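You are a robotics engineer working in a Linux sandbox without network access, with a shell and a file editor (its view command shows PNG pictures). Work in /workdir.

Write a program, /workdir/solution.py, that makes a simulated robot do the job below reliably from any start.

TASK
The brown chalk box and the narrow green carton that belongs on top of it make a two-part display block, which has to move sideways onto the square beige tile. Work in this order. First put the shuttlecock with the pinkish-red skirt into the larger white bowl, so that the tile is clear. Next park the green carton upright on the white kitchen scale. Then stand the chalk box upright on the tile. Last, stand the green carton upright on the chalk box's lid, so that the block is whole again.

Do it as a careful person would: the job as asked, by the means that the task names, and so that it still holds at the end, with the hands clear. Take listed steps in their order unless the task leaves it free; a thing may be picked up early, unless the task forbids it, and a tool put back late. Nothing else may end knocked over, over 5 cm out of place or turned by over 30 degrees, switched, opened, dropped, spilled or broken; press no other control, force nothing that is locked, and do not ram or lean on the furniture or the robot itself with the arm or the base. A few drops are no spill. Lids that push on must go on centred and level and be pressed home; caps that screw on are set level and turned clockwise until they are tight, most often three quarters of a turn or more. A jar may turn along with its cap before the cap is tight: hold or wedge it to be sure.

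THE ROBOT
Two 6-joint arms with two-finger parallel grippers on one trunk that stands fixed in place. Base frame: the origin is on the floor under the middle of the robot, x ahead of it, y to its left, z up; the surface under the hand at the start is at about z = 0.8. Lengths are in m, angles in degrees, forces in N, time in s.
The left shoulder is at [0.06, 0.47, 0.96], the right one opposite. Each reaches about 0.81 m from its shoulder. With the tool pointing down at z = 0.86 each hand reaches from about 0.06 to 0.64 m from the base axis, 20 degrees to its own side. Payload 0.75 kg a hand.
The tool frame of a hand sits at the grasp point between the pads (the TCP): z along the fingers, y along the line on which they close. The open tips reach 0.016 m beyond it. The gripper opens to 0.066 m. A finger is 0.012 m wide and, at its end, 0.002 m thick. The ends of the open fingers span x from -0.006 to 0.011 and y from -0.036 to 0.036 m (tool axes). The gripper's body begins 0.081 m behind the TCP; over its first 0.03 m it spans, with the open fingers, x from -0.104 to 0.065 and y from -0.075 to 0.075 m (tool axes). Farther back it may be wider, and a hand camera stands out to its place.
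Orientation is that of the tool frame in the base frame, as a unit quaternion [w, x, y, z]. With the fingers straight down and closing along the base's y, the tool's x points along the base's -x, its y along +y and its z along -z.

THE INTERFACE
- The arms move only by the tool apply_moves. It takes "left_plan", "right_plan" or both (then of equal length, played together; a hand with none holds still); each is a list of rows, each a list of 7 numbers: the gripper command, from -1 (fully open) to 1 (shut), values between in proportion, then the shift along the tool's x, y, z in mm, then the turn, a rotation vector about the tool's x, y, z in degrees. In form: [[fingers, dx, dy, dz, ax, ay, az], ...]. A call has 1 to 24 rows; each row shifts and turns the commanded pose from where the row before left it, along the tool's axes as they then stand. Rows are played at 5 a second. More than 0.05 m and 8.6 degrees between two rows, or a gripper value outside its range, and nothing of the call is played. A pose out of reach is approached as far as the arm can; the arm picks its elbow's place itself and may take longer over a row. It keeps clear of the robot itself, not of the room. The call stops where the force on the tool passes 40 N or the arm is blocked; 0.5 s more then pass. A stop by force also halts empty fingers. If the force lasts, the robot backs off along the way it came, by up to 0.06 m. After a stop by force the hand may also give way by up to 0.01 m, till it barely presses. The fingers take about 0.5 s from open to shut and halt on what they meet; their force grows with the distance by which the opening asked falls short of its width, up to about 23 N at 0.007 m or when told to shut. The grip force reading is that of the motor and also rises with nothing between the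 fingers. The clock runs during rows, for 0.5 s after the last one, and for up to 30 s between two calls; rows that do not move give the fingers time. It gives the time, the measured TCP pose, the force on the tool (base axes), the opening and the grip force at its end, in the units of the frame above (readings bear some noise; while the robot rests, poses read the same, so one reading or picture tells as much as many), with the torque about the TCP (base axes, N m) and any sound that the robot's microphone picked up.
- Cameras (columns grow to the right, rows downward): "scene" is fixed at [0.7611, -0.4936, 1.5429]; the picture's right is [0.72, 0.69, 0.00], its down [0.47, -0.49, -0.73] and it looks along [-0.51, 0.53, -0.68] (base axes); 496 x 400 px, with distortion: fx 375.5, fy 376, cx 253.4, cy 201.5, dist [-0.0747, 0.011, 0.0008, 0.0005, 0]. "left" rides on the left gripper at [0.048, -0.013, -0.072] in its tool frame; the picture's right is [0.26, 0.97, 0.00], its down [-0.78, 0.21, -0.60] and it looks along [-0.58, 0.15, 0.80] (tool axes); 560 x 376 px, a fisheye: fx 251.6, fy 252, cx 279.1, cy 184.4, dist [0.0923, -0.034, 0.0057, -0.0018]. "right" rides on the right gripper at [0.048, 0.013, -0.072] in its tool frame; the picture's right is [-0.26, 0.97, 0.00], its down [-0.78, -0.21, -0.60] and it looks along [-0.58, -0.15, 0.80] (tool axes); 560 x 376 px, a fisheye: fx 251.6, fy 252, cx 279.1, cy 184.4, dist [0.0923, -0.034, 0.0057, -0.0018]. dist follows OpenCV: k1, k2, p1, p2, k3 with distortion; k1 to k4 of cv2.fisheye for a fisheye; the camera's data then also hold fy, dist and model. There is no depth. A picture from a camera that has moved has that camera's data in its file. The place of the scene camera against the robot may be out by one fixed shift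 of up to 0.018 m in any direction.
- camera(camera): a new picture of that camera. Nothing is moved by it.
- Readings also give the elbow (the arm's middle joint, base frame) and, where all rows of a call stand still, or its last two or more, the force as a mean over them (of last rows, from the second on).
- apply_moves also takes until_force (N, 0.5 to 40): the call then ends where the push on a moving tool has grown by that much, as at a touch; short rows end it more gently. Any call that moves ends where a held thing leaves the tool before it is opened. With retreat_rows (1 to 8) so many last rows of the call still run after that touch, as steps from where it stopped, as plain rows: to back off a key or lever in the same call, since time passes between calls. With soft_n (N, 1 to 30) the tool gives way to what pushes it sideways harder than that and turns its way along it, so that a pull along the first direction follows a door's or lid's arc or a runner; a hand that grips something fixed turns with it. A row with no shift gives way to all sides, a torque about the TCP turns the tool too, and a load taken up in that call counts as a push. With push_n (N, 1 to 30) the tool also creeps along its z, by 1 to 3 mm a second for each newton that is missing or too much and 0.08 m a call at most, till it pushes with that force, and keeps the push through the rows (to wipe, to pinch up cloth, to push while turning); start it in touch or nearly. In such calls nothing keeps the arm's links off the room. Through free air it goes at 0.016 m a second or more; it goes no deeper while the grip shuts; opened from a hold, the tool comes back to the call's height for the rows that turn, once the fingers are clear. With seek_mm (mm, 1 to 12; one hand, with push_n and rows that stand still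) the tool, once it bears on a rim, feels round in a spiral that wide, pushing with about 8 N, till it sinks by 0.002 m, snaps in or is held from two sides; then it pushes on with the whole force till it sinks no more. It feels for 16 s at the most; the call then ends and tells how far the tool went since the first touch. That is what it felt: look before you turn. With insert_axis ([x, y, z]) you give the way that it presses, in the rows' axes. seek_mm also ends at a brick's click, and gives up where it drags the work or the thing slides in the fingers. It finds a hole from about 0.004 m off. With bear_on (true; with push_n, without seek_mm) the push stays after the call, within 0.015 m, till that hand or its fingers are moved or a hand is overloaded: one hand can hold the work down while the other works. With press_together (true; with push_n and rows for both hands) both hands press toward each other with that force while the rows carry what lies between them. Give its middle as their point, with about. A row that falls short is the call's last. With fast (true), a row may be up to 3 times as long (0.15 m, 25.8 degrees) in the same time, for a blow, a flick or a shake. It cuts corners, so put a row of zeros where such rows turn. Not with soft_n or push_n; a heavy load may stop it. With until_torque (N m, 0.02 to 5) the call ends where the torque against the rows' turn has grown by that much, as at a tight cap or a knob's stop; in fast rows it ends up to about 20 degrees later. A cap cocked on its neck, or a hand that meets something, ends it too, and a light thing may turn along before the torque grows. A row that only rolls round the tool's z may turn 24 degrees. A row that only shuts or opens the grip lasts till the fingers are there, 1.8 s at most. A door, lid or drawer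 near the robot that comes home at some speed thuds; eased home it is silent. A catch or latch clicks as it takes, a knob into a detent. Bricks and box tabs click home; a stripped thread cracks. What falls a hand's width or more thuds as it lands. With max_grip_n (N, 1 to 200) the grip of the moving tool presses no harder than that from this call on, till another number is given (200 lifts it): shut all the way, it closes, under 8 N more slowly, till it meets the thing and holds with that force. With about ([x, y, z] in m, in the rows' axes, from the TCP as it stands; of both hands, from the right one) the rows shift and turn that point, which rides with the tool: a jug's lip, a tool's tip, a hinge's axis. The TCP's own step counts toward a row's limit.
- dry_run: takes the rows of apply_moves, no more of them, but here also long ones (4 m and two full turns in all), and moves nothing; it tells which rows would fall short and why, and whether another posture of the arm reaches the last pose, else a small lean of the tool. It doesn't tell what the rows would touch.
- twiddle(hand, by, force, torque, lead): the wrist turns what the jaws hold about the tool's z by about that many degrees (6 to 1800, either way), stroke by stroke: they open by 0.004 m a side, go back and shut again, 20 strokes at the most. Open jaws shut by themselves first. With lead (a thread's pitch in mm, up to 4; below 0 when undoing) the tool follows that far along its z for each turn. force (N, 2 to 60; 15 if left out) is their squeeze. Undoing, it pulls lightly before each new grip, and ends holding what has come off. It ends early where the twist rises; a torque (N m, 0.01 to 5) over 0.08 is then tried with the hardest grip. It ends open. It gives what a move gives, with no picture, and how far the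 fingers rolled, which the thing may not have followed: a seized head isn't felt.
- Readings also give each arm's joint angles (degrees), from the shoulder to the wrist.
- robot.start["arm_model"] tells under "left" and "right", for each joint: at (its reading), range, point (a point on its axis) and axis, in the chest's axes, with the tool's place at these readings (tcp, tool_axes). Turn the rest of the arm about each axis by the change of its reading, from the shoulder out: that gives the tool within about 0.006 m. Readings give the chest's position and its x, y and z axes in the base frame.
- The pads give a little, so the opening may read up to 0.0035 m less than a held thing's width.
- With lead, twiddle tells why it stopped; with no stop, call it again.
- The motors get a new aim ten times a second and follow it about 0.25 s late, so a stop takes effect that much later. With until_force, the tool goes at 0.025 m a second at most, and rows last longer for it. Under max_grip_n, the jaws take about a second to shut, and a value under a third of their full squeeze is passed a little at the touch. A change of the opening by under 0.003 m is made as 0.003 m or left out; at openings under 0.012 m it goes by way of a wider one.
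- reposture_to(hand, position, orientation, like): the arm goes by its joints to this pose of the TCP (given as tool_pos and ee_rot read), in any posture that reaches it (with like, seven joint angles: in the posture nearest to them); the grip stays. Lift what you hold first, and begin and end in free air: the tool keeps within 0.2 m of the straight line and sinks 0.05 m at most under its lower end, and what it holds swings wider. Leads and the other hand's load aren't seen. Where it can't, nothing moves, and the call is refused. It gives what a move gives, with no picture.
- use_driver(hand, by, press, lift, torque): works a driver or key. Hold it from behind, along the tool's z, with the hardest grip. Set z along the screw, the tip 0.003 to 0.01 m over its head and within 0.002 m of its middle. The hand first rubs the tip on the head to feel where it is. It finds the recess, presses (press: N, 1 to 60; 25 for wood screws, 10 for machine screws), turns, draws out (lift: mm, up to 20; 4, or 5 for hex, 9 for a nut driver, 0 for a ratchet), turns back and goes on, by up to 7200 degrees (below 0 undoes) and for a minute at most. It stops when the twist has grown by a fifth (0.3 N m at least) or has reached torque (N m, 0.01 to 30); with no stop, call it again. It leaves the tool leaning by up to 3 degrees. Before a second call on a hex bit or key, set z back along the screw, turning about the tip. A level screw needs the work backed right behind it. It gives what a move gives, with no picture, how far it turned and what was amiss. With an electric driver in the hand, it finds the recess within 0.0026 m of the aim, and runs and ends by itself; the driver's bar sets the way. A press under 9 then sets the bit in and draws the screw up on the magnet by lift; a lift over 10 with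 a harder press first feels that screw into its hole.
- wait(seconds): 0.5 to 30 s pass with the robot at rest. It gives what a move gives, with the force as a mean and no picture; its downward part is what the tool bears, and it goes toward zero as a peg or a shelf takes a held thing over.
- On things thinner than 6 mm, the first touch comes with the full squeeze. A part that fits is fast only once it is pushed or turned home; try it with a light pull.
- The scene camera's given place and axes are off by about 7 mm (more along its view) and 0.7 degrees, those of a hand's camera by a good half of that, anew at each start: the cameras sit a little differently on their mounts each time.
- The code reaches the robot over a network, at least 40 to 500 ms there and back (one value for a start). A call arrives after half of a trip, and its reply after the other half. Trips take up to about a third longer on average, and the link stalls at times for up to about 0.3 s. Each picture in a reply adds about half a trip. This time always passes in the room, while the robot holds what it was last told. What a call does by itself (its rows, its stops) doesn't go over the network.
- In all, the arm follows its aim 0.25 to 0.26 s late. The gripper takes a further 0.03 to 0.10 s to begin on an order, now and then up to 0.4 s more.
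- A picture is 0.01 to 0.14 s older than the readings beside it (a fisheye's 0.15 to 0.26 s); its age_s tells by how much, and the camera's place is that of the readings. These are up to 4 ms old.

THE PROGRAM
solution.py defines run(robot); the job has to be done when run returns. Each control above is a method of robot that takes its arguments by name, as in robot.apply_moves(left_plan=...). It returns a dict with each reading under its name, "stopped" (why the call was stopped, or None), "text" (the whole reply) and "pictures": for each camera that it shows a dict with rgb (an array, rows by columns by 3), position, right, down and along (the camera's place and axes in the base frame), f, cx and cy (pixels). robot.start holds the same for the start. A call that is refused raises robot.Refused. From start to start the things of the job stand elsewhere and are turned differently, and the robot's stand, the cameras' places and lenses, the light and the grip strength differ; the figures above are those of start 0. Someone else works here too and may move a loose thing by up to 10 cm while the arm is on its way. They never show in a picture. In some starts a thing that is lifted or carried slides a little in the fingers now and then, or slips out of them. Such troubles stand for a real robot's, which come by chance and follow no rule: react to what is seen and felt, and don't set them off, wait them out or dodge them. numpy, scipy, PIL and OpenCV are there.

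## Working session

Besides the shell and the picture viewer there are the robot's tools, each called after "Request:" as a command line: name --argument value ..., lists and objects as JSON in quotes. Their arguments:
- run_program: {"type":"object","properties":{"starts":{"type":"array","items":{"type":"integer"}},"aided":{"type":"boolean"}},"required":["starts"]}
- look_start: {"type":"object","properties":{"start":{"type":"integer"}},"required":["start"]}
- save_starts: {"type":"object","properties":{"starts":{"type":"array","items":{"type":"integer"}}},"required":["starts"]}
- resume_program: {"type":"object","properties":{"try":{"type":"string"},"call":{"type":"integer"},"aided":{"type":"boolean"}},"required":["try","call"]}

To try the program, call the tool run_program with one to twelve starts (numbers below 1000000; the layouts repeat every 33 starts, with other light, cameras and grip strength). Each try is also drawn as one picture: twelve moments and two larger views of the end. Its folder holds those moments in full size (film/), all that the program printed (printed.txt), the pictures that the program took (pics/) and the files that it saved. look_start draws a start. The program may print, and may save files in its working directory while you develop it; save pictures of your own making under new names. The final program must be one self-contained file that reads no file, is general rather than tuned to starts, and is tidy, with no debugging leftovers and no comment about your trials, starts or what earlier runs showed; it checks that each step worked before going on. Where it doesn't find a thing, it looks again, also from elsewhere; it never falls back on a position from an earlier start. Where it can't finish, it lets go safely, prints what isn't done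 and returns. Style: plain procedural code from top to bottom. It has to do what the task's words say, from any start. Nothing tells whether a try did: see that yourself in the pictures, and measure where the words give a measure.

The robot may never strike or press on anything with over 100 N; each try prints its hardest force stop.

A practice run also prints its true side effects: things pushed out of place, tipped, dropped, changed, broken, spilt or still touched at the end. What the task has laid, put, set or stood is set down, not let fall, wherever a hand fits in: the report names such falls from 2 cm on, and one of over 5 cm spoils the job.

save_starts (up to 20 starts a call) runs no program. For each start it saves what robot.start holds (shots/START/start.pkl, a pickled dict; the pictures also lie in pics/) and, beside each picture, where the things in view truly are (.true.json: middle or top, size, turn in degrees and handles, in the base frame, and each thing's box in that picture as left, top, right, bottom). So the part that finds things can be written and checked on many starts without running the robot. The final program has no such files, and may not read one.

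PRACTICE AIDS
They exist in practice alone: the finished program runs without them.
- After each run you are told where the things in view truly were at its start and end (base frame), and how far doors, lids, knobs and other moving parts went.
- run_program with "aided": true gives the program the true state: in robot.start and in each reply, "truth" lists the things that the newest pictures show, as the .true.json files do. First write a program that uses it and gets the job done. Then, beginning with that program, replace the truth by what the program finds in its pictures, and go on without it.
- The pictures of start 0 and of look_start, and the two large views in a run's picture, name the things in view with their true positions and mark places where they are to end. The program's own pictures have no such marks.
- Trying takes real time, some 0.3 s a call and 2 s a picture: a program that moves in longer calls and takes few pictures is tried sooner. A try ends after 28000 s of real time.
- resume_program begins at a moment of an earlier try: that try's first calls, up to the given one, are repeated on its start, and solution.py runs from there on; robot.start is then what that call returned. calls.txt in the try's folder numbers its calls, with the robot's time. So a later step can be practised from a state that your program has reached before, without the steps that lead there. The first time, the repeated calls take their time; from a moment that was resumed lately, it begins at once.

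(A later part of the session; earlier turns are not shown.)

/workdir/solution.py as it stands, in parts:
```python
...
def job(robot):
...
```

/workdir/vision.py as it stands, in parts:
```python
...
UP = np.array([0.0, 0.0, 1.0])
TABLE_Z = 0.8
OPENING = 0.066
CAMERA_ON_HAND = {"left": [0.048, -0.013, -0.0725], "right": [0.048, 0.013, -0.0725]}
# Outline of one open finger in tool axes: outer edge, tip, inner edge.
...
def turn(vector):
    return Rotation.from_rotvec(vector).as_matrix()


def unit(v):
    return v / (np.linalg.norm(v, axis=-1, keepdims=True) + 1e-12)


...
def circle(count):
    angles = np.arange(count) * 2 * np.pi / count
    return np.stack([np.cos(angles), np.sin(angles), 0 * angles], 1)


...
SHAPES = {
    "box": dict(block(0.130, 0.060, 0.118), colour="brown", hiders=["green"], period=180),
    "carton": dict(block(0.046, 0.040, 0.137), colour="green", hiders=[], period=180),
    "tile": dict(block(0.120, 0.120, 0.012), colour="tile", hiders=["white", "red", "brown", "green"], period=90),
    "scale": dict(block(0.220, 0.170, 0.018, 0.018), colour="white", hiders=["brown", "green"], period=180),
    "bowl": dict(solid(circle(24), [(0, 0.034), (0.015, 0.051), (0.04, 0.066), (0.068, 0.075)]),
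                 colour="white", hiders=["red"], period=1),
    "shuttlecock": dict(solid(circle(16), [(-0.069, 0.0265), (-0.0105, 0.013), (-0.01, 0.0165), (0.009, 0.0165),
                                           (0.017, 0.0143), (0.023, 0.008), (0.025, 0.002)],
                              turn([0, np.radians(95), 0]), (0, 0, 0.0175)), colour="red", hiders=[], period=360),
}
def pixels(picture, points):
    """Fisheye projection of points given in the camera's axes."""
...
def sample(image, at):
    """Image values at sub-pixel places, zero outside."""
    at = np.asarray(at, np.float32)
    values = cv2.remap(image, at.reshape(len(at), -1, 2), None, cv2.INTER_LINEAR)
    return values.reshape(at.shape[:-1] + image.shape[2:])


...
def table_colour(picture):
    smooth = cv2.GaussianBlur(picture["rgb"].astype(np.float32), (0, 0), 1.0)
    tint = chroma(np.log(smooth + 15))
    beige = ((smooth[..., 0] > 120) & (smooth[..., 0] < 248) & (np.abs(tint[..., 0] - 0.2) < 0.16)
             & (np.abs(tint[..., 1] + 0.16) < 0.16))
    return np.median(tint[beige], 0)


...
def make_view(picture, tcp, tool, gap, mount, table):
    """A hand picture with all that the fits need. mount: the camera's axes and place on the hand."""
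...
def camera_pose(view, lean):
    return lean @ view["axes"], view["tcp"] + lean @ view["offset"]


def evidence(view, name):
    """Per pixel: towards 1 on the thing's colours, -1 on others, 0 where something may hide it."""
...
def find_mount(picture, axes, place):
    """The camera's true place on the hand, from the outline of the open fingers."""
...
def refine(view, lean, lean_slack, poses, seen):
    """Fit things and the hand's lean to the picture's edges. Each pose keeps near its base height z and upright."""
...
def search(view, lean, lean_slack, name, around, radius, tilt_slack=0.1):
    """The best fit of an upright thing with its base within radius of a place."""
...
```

```bash
cd /workdir && cp solution.py old_aided.py && cat > job.py <<'EOF'


def tool_axes(heading, tilt):
    """Fingers down, leaning by tilt towards heading and closing across it."""
    return Rotation.from_euler("ZY", [heading, 180 - tilt], degrees=True).as_matrix()


def direction(heading):
    return np.array([np.cos(np.radians(heading)), np.sin(np.radians(heading)), 0.0])


def bearing(vector):
    return np.degrees(np.arctan2(vector[1], vector[0]))


def wrap(angle, period):
    return (angle + period / 2) % period - period / 2


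def apart(a, b):
    return np.linalg.norm((a - b)[:2])


def picture_axes(picture):
    return Rotation.from_matrix(np.array([picture["right"], picture["down"], picture["along"]], float).T).as_matrix()


def read(arm, name):
    return np.array(arm["reply"][arm["side"] + "_" + name], float)


def read_axes(arm):
    return Rotation.from_quat(np.roll(read(arm, "ee_rot"), -1)).as_matrix()


def holding(arm):
    return arm["grip"] > 0 and read(arm, "finger_gap") > 0.015


def make_arm(robot, side, known):
    """All that is kept about one arm. known, shared by both arms, holds the last pose of each thing."""
    arm = {"robot": robot, "side": side, "known": known, "reply": robot.start, "shoulder": np.array(SHOULDERS[side]),
           "grip": -1.0, "lean": np.eye(3)}
    picture = robot.start["pictures"][side]
    arm["aim"] = read_axes(arm)
    axes = arm["aim"].T @ picture_axes(picture)
    arm["given place"] = (picture["position"] - read(arm, "tool_pos")) @ arm["aim"]
    arm["mount"] = axes, find_mount(picture, axes, np.array(CAMERA_ON_HAND[side]))[0]
    arm["table"] = table_colour(picture)
    return arm


def move(arm, shift, rotation=None, step=0.025, rest=0):
    """Shift the commanded pose along the base's axes and turn it to rotation."""
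    start = arm["aim"]
    arm["aim"] = start if rotation is None else rotation
    swing = Rotation.from_matrix(start.T @ arm["aim"]).as_rotvec()
    count = int(np.ceil(max(1, np.linalg.norm(shift) / step, np.degrees(np.linalg.norm(swing)) / 6)))
    rows = [[*(1000 * shift @ start @ turn(swing * i / count) / count), *np.degrees(swing / count)] for i in range(count)]
    rows = [[float(v) for v in [arm["grip"], *row]] for row in rows + [[0] * 6] * rest]
    for i in range(0, len(rows), 24):
        arm["reply"] = arm["robot"].apply_moves(**{arm["side"] + "_plan": rows[i:i + 24]})
        if arm["reply"]["stopped"]:
            arm["aim"] = read_axes(arm)
            raise RuntimeError(arm["reply"]["stopped"])


def in_reach(arm, position, heading, tilt):
    return np.linalg.norm(position - WRIST * tool_axes(heading, tilt)[:, 2] - arm["shoulder"]) < REACH


def least_tilt(arm, floor, *goals):
    """The least tilt from floor on with which the arm reaches each (position, heading)."""
    return next((t for t in range(floor, 56, 2) if all(in_reach(arm, *goal, t) for goal in goals)), 56)


def go(arm, position, heading, tilt, tolerance=0.03, step=0.025):
    """Move to a pose, or as near to it as the arm reaches, allowing for the hand's lean."""
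    position = np.array(position, float)
    while not in_reach(arm, position, heading, tilt) and apart(position, arm["shoulder"]) > 0.2:
        position -= 0.002 * direction(bearing(position - arm["shoulder"]))
    move(arm, position - read(arm, "tool_pos"), arm["lean"].T @ tool_axes(heading, tilt), step, rest=1)
    for _ in range(3):
        if np.linalg.norm(position - read(arm, "tool_pos")) > tolerance:
            move(arm, position - read(arm, "tool_pos"), rest=1)


def rise(arm, height):
    """Go straight up until the tool is at least at this height."""
    for _ in range(3):
        if read(arm, "tool_pos")[2] < height:
            move(arm, UP * (height + 0.01 - read(arm, "tool_pos")[2]), step=0.015)


def look(arm):
    picture = arm["robot"].camera(camera=arm["side"])["pictures"][arm["side"]]
    tool = picture_axes(picture) @ arm["mount"][0].T
    tcp = picture["position"] - tool @ arm["given place"]
    return make_view(picture, tcp, tool, float(read(arm, "finger_gap")), arm["mount"], arm["table"])


def observe(arm, names, radius=0.12, slack=2.5):
    """Look for things where they last were, and within radius of that. Gives the poses of those that are seen."""
    view, found, seen = look(arm), {}, {name: evidence(arm_view, name) for arm_view in () for name in names}
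    for name in names:
        guess, seen[name] = arm["known"][name], evidence(view, name)
        poses, lean = refine(view, arm["lean"], slack, {name: guess}, seen)
        pose = poses[name]
        other, other_lean = search(view, arm["lean"], slack, name, guess["p"], radius, guess.get("tilt_slack", 0.1))
        if other["score"] > pose["score"] + 0.08:
            pose, lean = dict(other, z=guess["z"]), other_lean
        if pose["score"] > SHAPES[name]["least"]:
            found[name], arm["lean"], slack = pose, lean, 1.0
    if len(found) > 1:
        found, arm["lean"] = refine(view, arm["lean"], slack, found, seen)
    arm["known"].update(found)
    return found


def survey(arm, name, levels, first=0):
    """Look over the table from one place after another until the thing is seen standing on one of the levels."""
    views = VIEWPOINTS[arm["side"]]
    for position, heading, tilt, middle in views[first % len(views):] + views[:first % len(views)]:
        rise(arm, 1.1)
        go(arm, position, heading, tilt)
        view = look(arm)
        fits = [search(view, arm["lean"], 2.5, name, np.array([*middle, z]), 0.24)[0] for z in levels]
        best = max(fits, key=lambda pose: pose["score"])
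        if best["score"] > SHAPES[name]["least"]:
            arm["known"][name] = best
            return
    raise RuntimeError(f"the {name} is not to be seen")


def take(arm, name, support, period, floor_tilt, goals=()):
    """Home in on a thing from above, grip it across its x axis and lift it."""
    depth, stations = GRASPS[name]["depth"], GRASPS[name]["stations"]

    def grasp():
        pose = arm["known"][name]
        radial = bearing(pose["p"] - arm["shoulder"])
        heading = radial + wrap(bearing(pose["R"][:, 0]) - radial, period)
        point = pose["p"] + UP * GRASPS[name]["height"]
        return point, heading, least_tilt(arm, floor_tilt, (point + UP * (depth + 0.05), heading), *goals)

    stage, tries, (point, heading, tilt) = 0, 0, grasp()
    for _ in range(16):
        back, height = stations[stage]
        goal = point + UP * (depth + height) - back * direction(heading)
        if tries:
            goal[2] = max(goal[2] - 0.003, read(arm, "tool_pos")[2] - 0.002)
        go(arm, goal, heading, tilt)
        if name not in observe(arm, [support, name] if support and stage < 2 else [name], slack=2.5 if stage < 2 else 1.0):
            if stage == 0:
                del arm["known"][name]
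                raise RuntimeError(f"the {name} is not where it was")
            stage = tries = 0
            continue
        old_point, old_heading = point, heading
        point, heading, new_tilt = grasp()
        if apart(point, old_point) > 0.03 or abs(wrap(heading - old_heading, period)) > 15:
            stage, tries, tilt = 0, 0, new_tilt
            continue
        heading = old_heading + wrap(heading - old_heading, period)
        if stage < len(stations) - 1:
            stage += 1
        elif abs((point - read(arm, "tool_pos")) @ direction(heading + 90)) < GRASPS[name]["play"]:
            break
        else:
            stage, tries = (stage, tries + 1) if tries < 2 else (1, 0)
    else:
        raise RuntimeError(f"the hand does not settle over the {name}")

    entry = point + UP * max(depth + 0.004, 0.012)
    move(arm, entry - read(arm, "tool_pos"), step=0.006)
    if read(arm, "tool_pos")[2] > entry[2] + 0.008 and read(arm, "wrist_force")[2] > 11:
        raise RuntimeError(f"a finger has met the top of the {name}")
    move(arm, point - read(arm, "tool_pos"), step=0.01)
    arm["grip"] = 1.0
    move(arm, 0 * UP, rest=1)
    least, most = GRASPS[name]["widths"]
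    if not least < read(arm, "finger_gap") < most:
        arm["grip"] = -1.0
        move(arm, 0 * UP)
        raise RuntimeError(f"the fingers have missed the {name}")
    pose, tool = arm["known"][name], tool_axes(heading, tilt)
    square = turn(UP * np.radians(heading + 90 * round((bearing(pose["R"][:, 0]) - heading) / 90)))
    arm["load"] = {"p": (pose["p"] - read(arm, "tool_pos")) @ tool * [1, 0, 1], "R": tool.T @ square,
                   "heading": heading, "tilt": tilt, "from": pose["p"]}
    rise(arm, read(arm, "tool_pos")[2] + 0.04)


def carry(arm, base, heading, tolerance=0.03):
    """Bring the base of the held thing to a place."""
    load = arm["load"]
    go(arm, base - tool_axes(heading, load["tilt"]) @ load["p"], heading, load["tilt"], tolerance, step=0.02)
    if not holding(arm):
        raise RuntimeError("the load has slipped out")


def held_pose(arm):
    tool = arm["lean"] @ read_axes(arm)
    base = read(arm, "tool_pos") + tool @ arm["load"]["p"]
    return {"p": base, "R": tool @ arm["load"]["R"], "z": base[2], "tilt_slack": 5.0}


def let_go(arm, name, opening=-1.0):
    """Open the fingers and draw them back out."""
    pose = held_pose(arm)
    arm["known"][name] = dict(pose, R=turn(UP * np.radians(bearing(pose["R"][:, 0]))), tilt_slack=0.1)
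    arm["grip"] = opening
    move(arm, 0 * UP, rest=2)
    move(arm, -(GRASPS[name]["depth"] + 0.055) * arm["aim"][:, 2], step=0.012)
    arm["grip"] = -1.0


def set_down(arm, name, shift):
    """Lower the held thing by about shift, in the end step by step until it bears, and let go of it."""
    move(arm, shift + UP * min(0.008, -shift[2] - 0.004), step=0.006)
    free = read(arm, "wrist_force")[2]
    for _ in range(9):
        move(arm, -0.004 * UP)
        if read(arm, "wrist_force")[2] > min(free + 7, 20):
            break
    else:
        raise RuntimeError(f"the {name} finds nothing to stand on")
    move(arm, 0.003 * UP)
    let_go(arm, name)


def shuttlecock_to_bowl(right, left, attempt):
    known = right["known"]
    if "bowl" not in known:
        survey(right, "bowl", [TABLE_Z], attempt)
    if not holding(right):
        if "shuttlecock" not in known:
            survey(right, "shuttlecock", [TILE_Z], attempt)
        known.setdefault("tile", dict(known["shuttlecock"], p=known["shuttlecock"]["p"] * [1, 1, 0] + UP * TABLE_Z, z=TABLE_Z))
        take(right, "shuttlecock", None, 180, 10)
    heading = right["load"]["heading"]
    to_cork = 0.026 * tool_axes(heading, right["load"]["tilt"]) @ right["load"]["R"][:, 0]
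    rise(right, TABLE_Z + 0.125)
    aside = 0.08 * unit((read(right, "tool_pos") - known["bowl"]["p"]) * [1, 1, 0])
    for shift in [aside + 0.14 * UP] + [0.10 * UP] * 3:
        before = known["bowl"]["p"]
        carry(right, before + to_cork + shift, heading)
        if not observe(right, ["bowl"]):
            del known["bowl"]
            raise RuntimeError("the bowl is not where it was")
        if apart(known["bowl"]["p"], before + shift) < 0.015:
            break
    carry(right, known["bowl"]["p"] + to_cork + 0.05 * UP, heading)
    carry(right, known["bowl"]["p"] + to_cork + 0.021 * UP, heading)
    let_go(right, "shuttlecock", -0.4)
    go(right, known["bowl"]["p"] + 0.17 * UP - 0.02 * direction(heading), heading, 10)
    if not observe(right, ["bowl"]):
        raise RuntimeError("the bowl is not where it was")
    view = look(right)
    axes, eye = camera_pose(view, right["lean"])
    inside = known["bowl"]["p"] + 0.03 * UP + np.concatenate([circle(16) * r for r in (0.008, 0.02, 0.032, 0.044)])
    red = (sample(evidence(view, "shuttlecock"), pixels(view["picture"], (inside - eye) @ axes)[None]) > 0).mean()
    if red < 0.15:
        del known["shuttlecock"]
        raise RuntimeError("the shuttlecock is not in the bowl")


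def find_tile(right, left, attempt):
    known = right["known"]
    if "tile" not in known:
        survey(right, "tile", [TABLE_Z], attempt)
    for _ in range(4):
        before = known["tile"]["p"]
        go(right, before + [-0.02, -0.01, 0.17], 10, 5)
        if not observe(right, ["tile"]):
            break
        if apart(known["tile"]["p"], before) < 0.015:
            return
    del known["tile"]
    raise RuntimeError("the tile is not where it was")


def carton_to_scale(right, left, attempt):
    known = left["known"]
    if "scale" not in known:
        survey(left, "scale", [TABLE_Z], attempt)
    if not holding(left):
        if "box" not in known:
            survey(left, "box", [TABLE_Z], attempt)
            known["carton"] = dict(known["box"], p=known["box"]["p"] + UP * BOX_HEIGHT, z=TABLE_Z + BOX_HEIGHT)
        if "carton" not in known:
            survey(left, "carton", [TABLE_Z + BOX_HEIGHT, SCALE_Z, TABLE_Z], attempt)
        take(left, "carton", "box", 90, 22)

    def pan():
        scale = known["scale"]
        return scale["p"] + 0.018 * scale["R"][:, 0] * np.sign(scale["R"][0, 0]) + UP * (SCALE_Z - TABLE_Z)

    heading = bearing(pan() - left["shoulder"]) - 45
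    aside = -0.08 * direction(heading)
    carry(left, pan() + aside + UP * max(held_pose(left)["p"][2] - SCALE_Z, 0.07), heading)
    for shift in [aside + 0.07 * UP] + [0.04 * UP] * 3:
        before = pan()
        carry(left, before + shift, heading)
        if not observe(left, ["scale"]):
            del known["scale"]
            raise RuntimeError("the scale is not where it was")
        if apart(pan(), before + shift) < 0.02:
            break
    set_down(left, "carton", pan() - held_pose(left)["p"])
    go(left, pan() - 0.09 * direction(heading) + 0.2 * UP, heading, 22)
    if len(observe(left, ["scale", "carton"])) < 2:
        del known["carton"]
        raise RuntimeError("the carton does not stand on the scale")
    if apart(known["carton"]["p"], pan()) > 0.03:
        raise RuntimeError("the carton is off the middle of the scale")


def watch(right, left, name):
    """Put the right hand where it sees a thing from the side that faces away from the left arm."""
    place = right["known"][name]["p"]
    heading = bearing(place - left["shoulder"]) + 168
    position = place * [1, 1, 0] - 0.22 * direction(heading) + 1.07 * UP
    if apart(position, read(right, "tool_pos")) > 0.04:
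        rise(right, 1.03)
        go(right, position, heading, 30)


def stand_on(right, left, name, support, height, period):
    """Stand the held thing on the middle of another, guided by the right hand's camera."""
    known, load = left["known"], left["load"]
    heading = bearing(known[support]["p"] - left["shoulder"])
    if period:
        heading += wrap(bearing(known[support]["R"][:, 0]) - heading, period)
    top = known[support]["p"] + UP * height
    rise(left, read(left, "tool_pos")[2] + top[2] + 0.04 - held_pose(left)["p"][2])
    clearance = 0.05
    for _ in range(6):
        carry(left, top + UP * clearance, heading)
        known[name] = held_pose(left)
        base = known[name]["p"]
        found = observe(right, [support, name])
        if len(found) < 2:
            raise RuntimeError(f"the {name} is not seen over the {support}")
        shift = found[support]["p"] + UP * height - found[name]["p"]
        if apart(shift, 0 * UP) < 0.008 and clearance < 0.04:
            break
        top, clearance = base + shift, 0.028 if apart(shift, 0 * UP) < 0.03 else 0.05
        load["R"] = (left["lean"] @ read_axes(left)).T @ found[name]["R"]
    else:
        raise RuntimeError(f"the {name} does not settle over the {support}")
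    set_down(left, name, shift)
    go(left, read(left, "tool_pos") - 0.08 * direction(heading) + 0.03 * UP, heading, load["tilt"])
    found = observe(right, [support, name])
    if name not in found:
        del known[name]
    if len(found) < 2 or apart(found[name]["p"], found[support]["p"]) > 0.02:
        raise RuntimeError(f"the {name} does not stand on the {support}")


def box_to_tile(right, left, attempt):
    known = left["known"]
    if attempt:
        find_tile(right, left, attempt)
    watch(right, left, "tile")
    observe(right, ["tile"])
    if not holding(left):
        if "box" not in known:
            survey(left, "box", [TABLE_Z, TILE_Z], attempt)
        rise(left, 1.02)
        goal = known["tile"]["p"] + UP * 0.16
        take(left, "box", None, 180, 22, [(goal, bearing(goal - left["shoulder"]))])
    stand_on(right, left, "box", "tile", TILE_Z - TABLE_Z, None)


def carton_to_box(right, left, attempt):
    known = left["known"]
    watch(right, left, "box")
    if not holding(left):
        if "carton" not in known:
            survey(left, "carton", [SCALE_Z, TILE_Z + BOX_HEIGHT, TABLE_Z], attempt)
        rise(left, 1.02)
        goal = known["box"]["p"] + UP * (BOX_HEIGHT + 0.15)
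        take(left, "carton", "scale", 180, 26, [(goal, bearing(goal - left["shoulder"]))])
    stand_on(right, left, "carton", "box", BOX_HEIGHT, 180)


def run(robot):
    known = {}
    right, left = (make_arm(robot, side, known) for side in ("right", "left"))
    go(left, *VIEWPOINTS["left"][0][:3])
    steps = [shuttlecock_to_bowl, find_tile, carton_to_scale, box_to_tile, carton_to_box]
    for index, step in enumerate(steps):
        for attempt in range(4):
            try:
                step(right, left, attempt)
                break
            except (RuntimeError, robot.Refused) as trouble:
                print(f"{step.__name__}: {trouble}")
                for arm in (right, left):
                    if arm["grip"] > 0 and not holding(arm):
                        arm["grip"] = -1.0
                    move(arm, 0.03 * UP)
        else:
            print("Not done:", ", ".join(step.__name__.replace("_", " ") for step in steps[index:]))
            return
    print("Done.")
EOF
python3 - <<'EOF'
import re
s=open('/workdir/vision.py').read()
s=s.replace('''OPENING = 0.066
''','''TILE_Z = TABLE_Z + 0.012
SCALE_Z = TABLE_Z + 0.018
BOX_HEIGHT = 0.118
OPENING = 0.066
SHOULDERS = {"left": [0.06, 0.47, 0.96], "right": [0.06, -0.47, 0.96]}
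WRIST, REACH = 0.2, 0.587
# Tool position, heading, tilt and the middle of the table area that is searched from there.
VIEWPOINTS = {
    "left": [([0.18, 0.24, 1.2], -15, 15, [0.40, 0.22]), ([0.24, 0.10, 1.17], -25, 15, [0.40, 0.03]),
             ([0.26, 0.42, 1.15], -25, 15, [0.42, 0.33])],
    "right": [([0.20, -0.18, 1.17], 15, 15, [0.38, -0.17]), ([0.26, -0.06, 1.12], 20, 10, [0.38, 0.0]),
              ([0.28, -0.36, 1.12], 25, 10, [0.40, -0.30])],
}
# Height of the grip above the base and depth below the top; play: sideways error allowed before the fingers go down;
# stations: places to look from, as distance behind the grip and height above the top.
GRASPS = {
    "shuttlecock": {"height": 0.021, "depth": 0.014, "widths": (0.02, 0.04), "play": 0.008,
                    "stations": [(0.03, 0.115), (0.005, 0.045)]},
    "carton": {"height": 0.097, "depth": 0.04, "widths": (0.033, 0.05), "play": 0.005,
               "stations": [(0.10, 0.07), (0.04, 0.05), (0.015, 0.033)]},
    "box": {"height": 0.093, "depth": 0.025, "widths": (0.053, 0.063), "play": 0.0013,
            "stations": [(0.09, 0.08), (0.0, 0.07), (0.0, 0.047), (0.0, 0.028)]},
}
''')
s=s.replace('hiders=["green"], period=180)','hiders=["green"], period=180, least=0.6)').replace('colour="green", hiders=[], period=180)','colour="green", hiders=[], period=180, least=0.6)')
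s=s.replace('period=90)','period=90, least=0.35)').replace('hiders=["brown", "green"], period=180)','hiders=["brown", "green"], period=180, least=0.5)').replace('period=1)','period=1, least=0.5)').replace('period=360)','period=360, least=0.6)')
open('/workdir/vision.py','w').write(s)
j=open('/workdir/job.py').read()
j=j.replace('view, found, seen = look(arm), {}, {name: evidence(arm_view, name) for arm_view in () for name in names}','view, found, seen = look(arm), {}, {}')
open('/workdir/job.py','w').write(j)
EOF
cat > debug_tail.py <<'EOF'


# ---- DEBUG (not part of the final program) ----
import pickle as _pickle, copy as _copy, traceback as _tb
np.set_printoptions(precision=1, suppress=True, linewidth=200)
_LOG, _T, _CTX = [], {}, {"step": ""}
_NM = {"box": "chalk box", "carton": "gel carton", "tile": "swatch tile", "scale": "kitchen scale", "bowl": "mixing bowl", "shuttlecock": "pink shuttlecock"}
def _note(r):
    for t in r.get("truth") or []:
        if "centre" in t and "yaw" in t:
            old = _T.get(t["name"])
            if old is not None and t["name"] in _NM.values() and np.linalg.norm(np.subtract(old["centre"], t["centre"])) > 0.004:
                print("      TRUE", t["name"], old["centre"], "->", t["centre"], t["yaw"], "tilt", t["tilt"])
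            _T[t["name"]] = t
def _base(n):
    o = _T.get(_NM[n])
    if o is None: return None
    if n == "shuttlecock":
        return np.array(o["centre"]) + 0.022 * direction(o["yaw"] + 103) - 0.019 * UP, o["yaw"] + 103
    return np.array([*o["centre"][:2], o["foot_top_z"][0]]), o["yaw"] + (90 if n == "scale" else 0)
def _show(n, pose):
    b = _base(n)
    err = "" if b is None else "err %s yaw %.1f" % ((pose["p"] - b[0]) * 1e3, wrap(bearing(pose["R"][:, 0]) - b[1], SHAPES[n]["period"]))
    return "%s %s %.0f tilt %.1f e %.2f f %.2f sh %.2f sc %.2f %s" % (n, pose["p"] * 1e3, bearing(pose["R"][:, 0]), np.degrees(np.arccos(min(1, pose["R"][2, 2]))), pose["edges"], pose["fill"], pose["shown"], pose["score"], err)
_move, _look, _observe, _survey, _run = move, look, observe, survey, run
def move(arm, shift, *a, **k):
    try: _move(arm, shift, *a, **k)
    finally:
        e = Rotation.from_matrix(read_axes(arm) @ arm["aim"].T).as_rotvec(degrees=True)
        print("  mv", arm["side"][0], "#%d" % _CTX["n"], arm["reply"]["t"], shift * 1e3, "->", read(arm, "tool_pos") * 1e3, "rot", e, "F", read(arm, "wrist_force"), "gap %.1f" % (1e3 * read(arm, "finger_gap")), "J", np.delete(read(arm, "joint angles"), 2).round().astype(int), arm["reply"]["stopped"] or "", arm["reply"].get("sound") or "")
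def look(arm):
    v = _look(arm)
    _LOG.append({"side": arm["side"], "n": _CTX["n"], "picture": v["picture"], "tcp": v["tcp"], "tool": v["axes"] @ arm["mount"][0].T, "gap": float(read(arm, "finger_gap")), "mount": arm["mount"], "table": arm["table"], "lean": arm["lean"], "known": _copy.deepcopy(arm["known"]), "T": dict(_T), "caller": [f.name for f in _tb.extract_stack()[-6:-1]]})
    return v
def observe(arm, names, *a, **k):
    found = _observe(arm, names, *a, **k)
    _LOG[-1].update(names=names, found=_copy.deepcopy(found), lean_after=arm["lean"])
    print("OBS", len(_LOG) - 1, arm["side"][0], names, "lean", Rotation.from_matrix(arm["lean"]).as_rotvec(degrees=True))
    for n in names: print("     ", _show(n, found[n]) if n in found else n + " MISSING")
    return found
def survey(arm, name, *a, **k):
    _survey(arm, name, *a, **k)
    _LOG[-1].update(names=[name], found={name: arm["known"][name]}, lean_after=arm["lean"], survey=True)
    print("SURVEY", len(_LOG) - 1, arm["side"][0], _show(name, arm["known"][name]))
class _Proxy:
    def __init__(self, robot): self._r = robot; self.start = robot.start; self.Refused = robot.Refused; _CTX["n"] = 0; _note(robot.start)
    def __getattr__(self, name):
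        def call(**k):
            r = getattr(self._r, name)(**k); _CTX["n"] += 1; _note(r)
            if r.get("stopped") or any(w in r.get("text", "") for w in ("thud", "click", "sound", "heard")): print("   TEXT", r["text"][:400].replace("\n", " | "))
            return r
        return call
def run(robot):
    try: _run(_Proxy(robot))
    finally: _pickle.dump(_LOG, open("log.pkl", "wb"))
EOF
cat > build.sh <<'EOF'
#!/bin/bash
cd /workdir
cat vision.py job.py > core.py
if [ "$1" = final ]; then cp core.py solution.py; else cat core.py debug_tail.py > solution.py; fi
python3 -c "import solution" && wc -l solution.py
EOF
chmod +x build.sh && ./build.sh
```

```text
809 solution.py
```

Request:
run_program --starts '[0,1]' --aided true

```text
start 0: the program ran to its end; ended at 271 s after 192 calls; force stops 0; side effects: chalk box tipped; picture: runs/004_start0/film.png
truly, at the start (base frame, m): pink shuttlecock middle [0.311, -0.112, 0.831], turned -84.0 degrees; mixing bowl middle [0.335, -0.283, 0.834], turned 71.0 degrees; gel carton middle [0.33, 0.121, 0.986], turned -145.0 degrees; kitchen scale pan top [0.368, 0.3, 0.818], turned -90.0 degrees; chalk box middle [0.33, 0.121, 0.858], turned -145.0 degrees; swatch tile middle [0.35, -0.08, 0.806], turned -90.0 degrees; chalk box lid middle [0.33, 0.121, 0.918], turned to -0.0 degrees (shut 0.0, open 170.0); gel carton lid middle [0.33, 0.121, 1.055], turned to -0.0 degrees (shut 0.0, open 170.0); kitchen scale tare button middle [0.264, 0.245, 0.819], slid to -0.0 (shut 0.0, open 0.002); kitchen scale middle [0.35, 0.3, 0.809], turned -90.0 degrees
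truly, at the end (base frame, m): pink shuttlecock middle [0.341, -0.282, 0.838], turned -97.0 degrees; mixing bowl middle [0.335, -0.283, 0.834], turned 71.0 degrees; gel carton middle [0.375, 0.299, 0.886], turned -164.0 degrees; kitchen scale pan top [0.368, 0.3, 0.818], turned -90.0 degrees; chalk box middle [0.279, 0.186, 0.844], turned -147.0 degrees; swatch tile middle [0.35, -0.078, 0.806], turned -90.0 degrees; chalk box lid middle [0.246, 0.235, 0.851], turned to -0.0 degrees (shut 0.0, open 170.0); gel carton lid middle [0.375, 0.299, 0.955], turned to -0.0 degrees (shut 0.0, open 170.0); kitchen scale middle [0.35, 0.3, 0.809], turned -90.0 degrees; blue shuttlecock middle [0.655, -0.418, 0.821], turned 25.0 degrees; lid middle [0.305, -0.62, 0.848], turned -90.0 degrees; aloe gel jar middle [0.305, -0.62, 0.825], turned -90.0 degrees
truly, parts that move: chalk box lid turns from 0 (shut) to 170 (open) degrees: -0 at the start, -0 to -0 on the way, -0 at the end; gel carton lid turns from 0 (shut) to 170 (open) degrees: -0 at the start, -0 to -0 on the way, -0 at the end; kitchen scale tare button slides from 0 (shut) to 2 (open) mm: -0 at the start, -0 to -0 on the way, -0 at the end; after sun lotion pump bottle pump slides from 0 (shut) to 13 (open) mm: -0 at the start, -0 to -0 on the way, -0 at the end; chalk box tuck flap turns from 0 (shut) to 80 (open) degrees: 1.7 at the start, 1.7 to 1.7 on the way, 1.7 at the end
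VEY 44 r tile [353.1 -67.8 796.7] -1 tilt 0.0 e 0.52 f -0.11 sh 1.00 sc 0.46 err [ 3.1 10.2 -3.3] yaw -1.4
  mv r #176 241.8 [ 131.9   94.5 -197.4] -> [330.3 -85.2 972.1] rot [ 0.1 -0.2  0. ] F [-11.  -15.2  -3.6] gap 65.6 J [57 22 76 -5 80 48]  
OBS 45 r ['tile'] lean [ 1.9 -0.6  0. ]
      tile [355.9 -81.7 795.6] -0 tilt 0.0 e 0.51 f -0.13 sh 1.00 sc 0.45 err [ 5.9 -3.7 -4.4] yaw -0.4
  mv r #178 244.0 [ 0.   0.  67.9] -> [ 332.3  -82.1 1037.5] rot [ 0.2 -0.3  0. ] F [-11.3 -15.8  -8.9] gap 65.6 J [57 22 64 -5 93 46]  
  mv r #179 248.2 [  85.  -210.8   32.5] -> [ 416.  -292.4 1072.3] rot [ 0.5 -0.  -0.1] F [-16.1  -3.2 -10.1] gap 65.6 J [ 13   7  84  29  92 -93]  
OBS 46 r ['tile'] lean [ 1.4 -0.5  0. ]
      tile [346.2 -77.8 797.8] 0 tilt 0.0 e 0.43 f -0.13 sh 1.00 sc 0.36 err [-3.8  0.2 -2.2] yaw 0.1
  mv l #181 249.6 [ 0.  0. 93.] -> [ 417.8   24.6 1010.7] rot [-0.7 -4.  21.6] F [ 2.6 -2.3 -1.2] gap 66.0 J [ 46  55  12  16 108 -75]  
  mv l #182 250.5 [ 0.   0.  99.3] -> [ 417.5   25.1 1006.6] rot [ 0.  -3.6 21.5] F [ 5.3 -4.9 -4.8] gap 66.0 J [ 46  55  13  16 108 -75]  
  mv l #183 251.4 [  0.    0.  103.4] -> [ 414.9   27.7 1013.1] rot [ 0.1 -3.5 21.4] F [ 5.2 -4.9 -4.6] gap 66.0 J [ 46  54  13  16 109 -75]  
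  mv l #184 256.9 [-234.9  212.3  186.9] -> [ 100.6  146.7 1193.9] rot [-2.  -5.1 21.1] F [  2.9  14.8 -14.6] gap 66.0 J [ 95   1  65 -23 118  91]  
  mv l #185 258.9 [79.4 93.3  6.1] -> [ 137.2  255.2 1196.8] rot [-1.4 -5.1 21.3] F [ -0.8 -11.   10.1] gap 66.0 J [ 88 -19  86 -24 116  84]  
  mv l #186 260.1 [ 42.8 -15.2   3.2] -> [ 184.8  264.3 1206.9] rot [-1.6 -4.9 21.3] F [ -3.    7.9 -10.8] gap 66.0 J [ 76 -19  83 -23 114  72]  
SURVEY 47 l box [226.  204.1 812.9] 34 tilt 0.0 e 0.60 f 0.72 sh 0.46 sc 0.76 err [-53.   18.1  12.9] yaw 1.3
  mv l #188 266.9 [ 115.5   -9.4 -196. ] -> [ 312.7  290.8 1023.4] rot [-2.  -4.8 21.7] F [-11.2   3.4  -6.3] gap 66.0 J [  25  -10  110   17   80 -103]  
  mv l #189 268.2 [-12.4 -35.9 -12.5] -> [ 312.5  254.8 1012.2] rot [-1.8 -4.5 21.3] F [-11.2   6.8  -3.2] gap 66.0 J [ 31  -6 108  17  77 -98]  
OBS 48 l ['box'] lean [-3.4  2.1  0.2]
      box MISSING
box_to_tile: the box is not where it was
  mv r #191 269.9 [ 0.  0. 30.] -> [ 418.  -292.9 1101. ] rot [ 0.5 -0.2 -0.1] F [-17.4  -3.5  -9.6] gap 65.6 J [ 12   7  78  29  97 -90]  
  mv l #192 271.0 [ 0.  0. 30.] -> [ 312.8  253.5 1033.3] rot [-1.3 -3.7 21.5] F [-0.8  0.3 -8.6] gap 66.0 J [ 31  -6 104  17  82 -96]  
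Not done: box to tile, carton to box

start 1: the program crashed; ended at 114 s after 88 calls; force stops 2, the hardest at 40 N; side effects: chalk box broken; chalk box is still touched; chalk box lid is still touched; picture: runs/004_start1/film.png
truly, at the start (base frame, m): pink shuttlecock middle [0.311, -0.112, 0.831], turned -84.0 degrees; mixing bowl middle [0.326, -0.369, 0.834], turned -43.0 degrees; gel carton middle [0.424, 0.099, 0.986], turned -10.0 degrees; kitchen scale pan top [0.368, 0.3, 0.818], turned -90.0 degrees; chalk box middle [0.424, 0.099, 0.858], turned -10.0 degrees; swatch tile middle [0.35, -0.08, 0.806], turned -90.0 degrees; chalk box lid middle [0.424, 0.099, 0.918], turned to -0.0 degrees (shut 0.0, open 170.0); gel carton lid middle [0.424, 0.098, 1.055], turned to -0.0 degrees (shut 0.0, open 170.0); kitchen scale tare button middle [0.264, 0.245, 0.819], slid to -0.0 (shut 0.0, open 0.002); kitchen scale middle [0.35, 0.3, 0.809], turned -90.0 degrees
truly, at the end (base frame, m): pink shuttlecock middle [0.332, -0.366, 0.838], turned -103.0 degrees; mixing bowl middle [0.326, -0.369, 0.834], turned -43.0 degrees; gel carton middle [0.374, 0.289, 0.886], turned -73.0 degrees; kitchen scale pan top [0.368, 0.3, 0.818], turned -90.0 degrees; chalk box middle [0.347, -0.092, 0.871], turned -59.0 degrees; swatch tile middle [0.35, -0.081, 0.806], turned -90.0 degrees; chalk box lid middle [0.346, -0.091, 0.935], turned to 7.7 degrees (shut 0.0, open 170.0); kitchen scale tare button middle [0.264, 0.245, 0.819], slid to -0.0 (shut 0.0, open 0.002); blue shuttlecock middle [0.655, -0.418, 0.821], turned 25.0 degrees; face mask sachet middle [0.712, -0.115, 0.804]; gel carton lid middle [0.373, 0.289, 0.955], turned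 to -0.0 degrees (shut 0.0, open 170.0); face mask sachet middle [0.72, 0.002, 0.802]; kitchen scale middle [0.35, 0.3, 0.809], turned -90.0 degrees; lid middle [0.305, -0.62, 0.848], turned -90.0 degrees; face mask sachet middle [0.748, -0.19, 0.807]; face mask sachet middle [0.75, -0.19, 0.802]
truly, parts that move: chalk box lid turns from 0 (shut) to 170 (open) degrees: -0 at the start, -0 to 7.7 on the way, 7.7 at the end; gel carton lid turns from 0 (shut) to 170 (open) degrees: -0 at the start, -0 to -0 on the way, -0 at the end; kitchen scale tare button slides from 0 (shut) to 2 (open) mm: -0 at the start, -0 to -0 on the way, -0 at the end
v r #88 113.8 [ 0.  0. 30.] -> [ 410.  -289.4 1082.4] rot [0. 0. 0.] F [ 2.3 -0.9  2.9] gap 66.0 J [ 11   6  85  34  93 -94] stopped in row 1 (left hand): the force on the tool passed its limit at 40 N (the readings are from after the stop); the commanded pose is now the measured one 
Traceback (most recent call last):
  File "solution.py", line 743, in run
    step(right, left, attempt)
    ~~~~^^^^^^^^^^^^^^^^^^^^^^
  File "solution.py", line 720, in box_to_tile
    stand_on(right, left, "box", "tile", TILE_Z - TABLE_Z, None)
    ~~~~~~~~^^^^^^^^^^^^^^^^^^^^^^^^^^^^^^^^^^^^^^^^^^^^^^^^^^^^
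  File "solution.py", line 686, in stand_on
    carry(left, top + UP * clearance, heading)
    ~~~~~^^^^^^^^^^^^^^^^^^^^^^^^^^^^^^^^^^^^^
  File "solution.py", line 544, in carry
    go(arm, base - tool_axes(heading, load["tilt"]) @ load["p"], heading, load["tilt"], tolerance, step=0.02)
    ~~^^^^^^^^^^^^^^^^^^^^^^^^^^^^^^^^^^^^^^^^^^^^^^^^^^^^^^^^^^^^^^^^^^^^^^^^^^^^^^^^^^^^^^^^^^^^^^^^^^^^^^^
  File "solution.py", line 430, in go
    move(arm, position - read(arm, "tool_pos"), arm["lean"].T @ tool_axes(heading, tilt), step, rest=1)
    ~~~~^^^^^^^^^^^^^^^^^^^^^^^^^^^^^^^^^^^^^^^^^^^^^^^^^^^^^^^^^^^^^^^^^^^^^^^^^^^^^^^^^^^^^^^^^^^^^^^
  File "solution.py", line 781, in move
    try: _move(arm, shift, *a, **k)
         ~~~~~^^^^^^^^^^^^^^^^^^^^^
  File "solution.py", line 413, in move
    raise RuntimeError(arm["reply"]["stopped"])
RuntimeError: stopped in row 2 (left hand): the force on the tool passed its limit at 40 N (the readings are from after the stop); the commanded pose is now the measured one

During handling of the above exception, another exception occurred:

Traceback (most recent call last):
  File "solution.py", line 808, in run
    try: _run(_Proxy(robot))
         ~~~~^^^^^^^^^^^^^^^
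  File "solution.py", line 750, in run
    move(arm, 0.03 * UP)
    ~~~~^^^^^^^^^^^^^^^^
  File "solution.py", line 781, in move
    try: _move(arm, shift, *a, **k)
         ~~~~~^^^^^^^^^^^^^^^^^^^^^
  File "solution.py", line 413, in move
    raise RuntimeError(arm["reply"]["stopped"])
RuntimeError: stopped in row 1 (left hand): the force on the tool passed its limit at 40 N (the readings are from after the stop); the commanded pose is now the measured one
```

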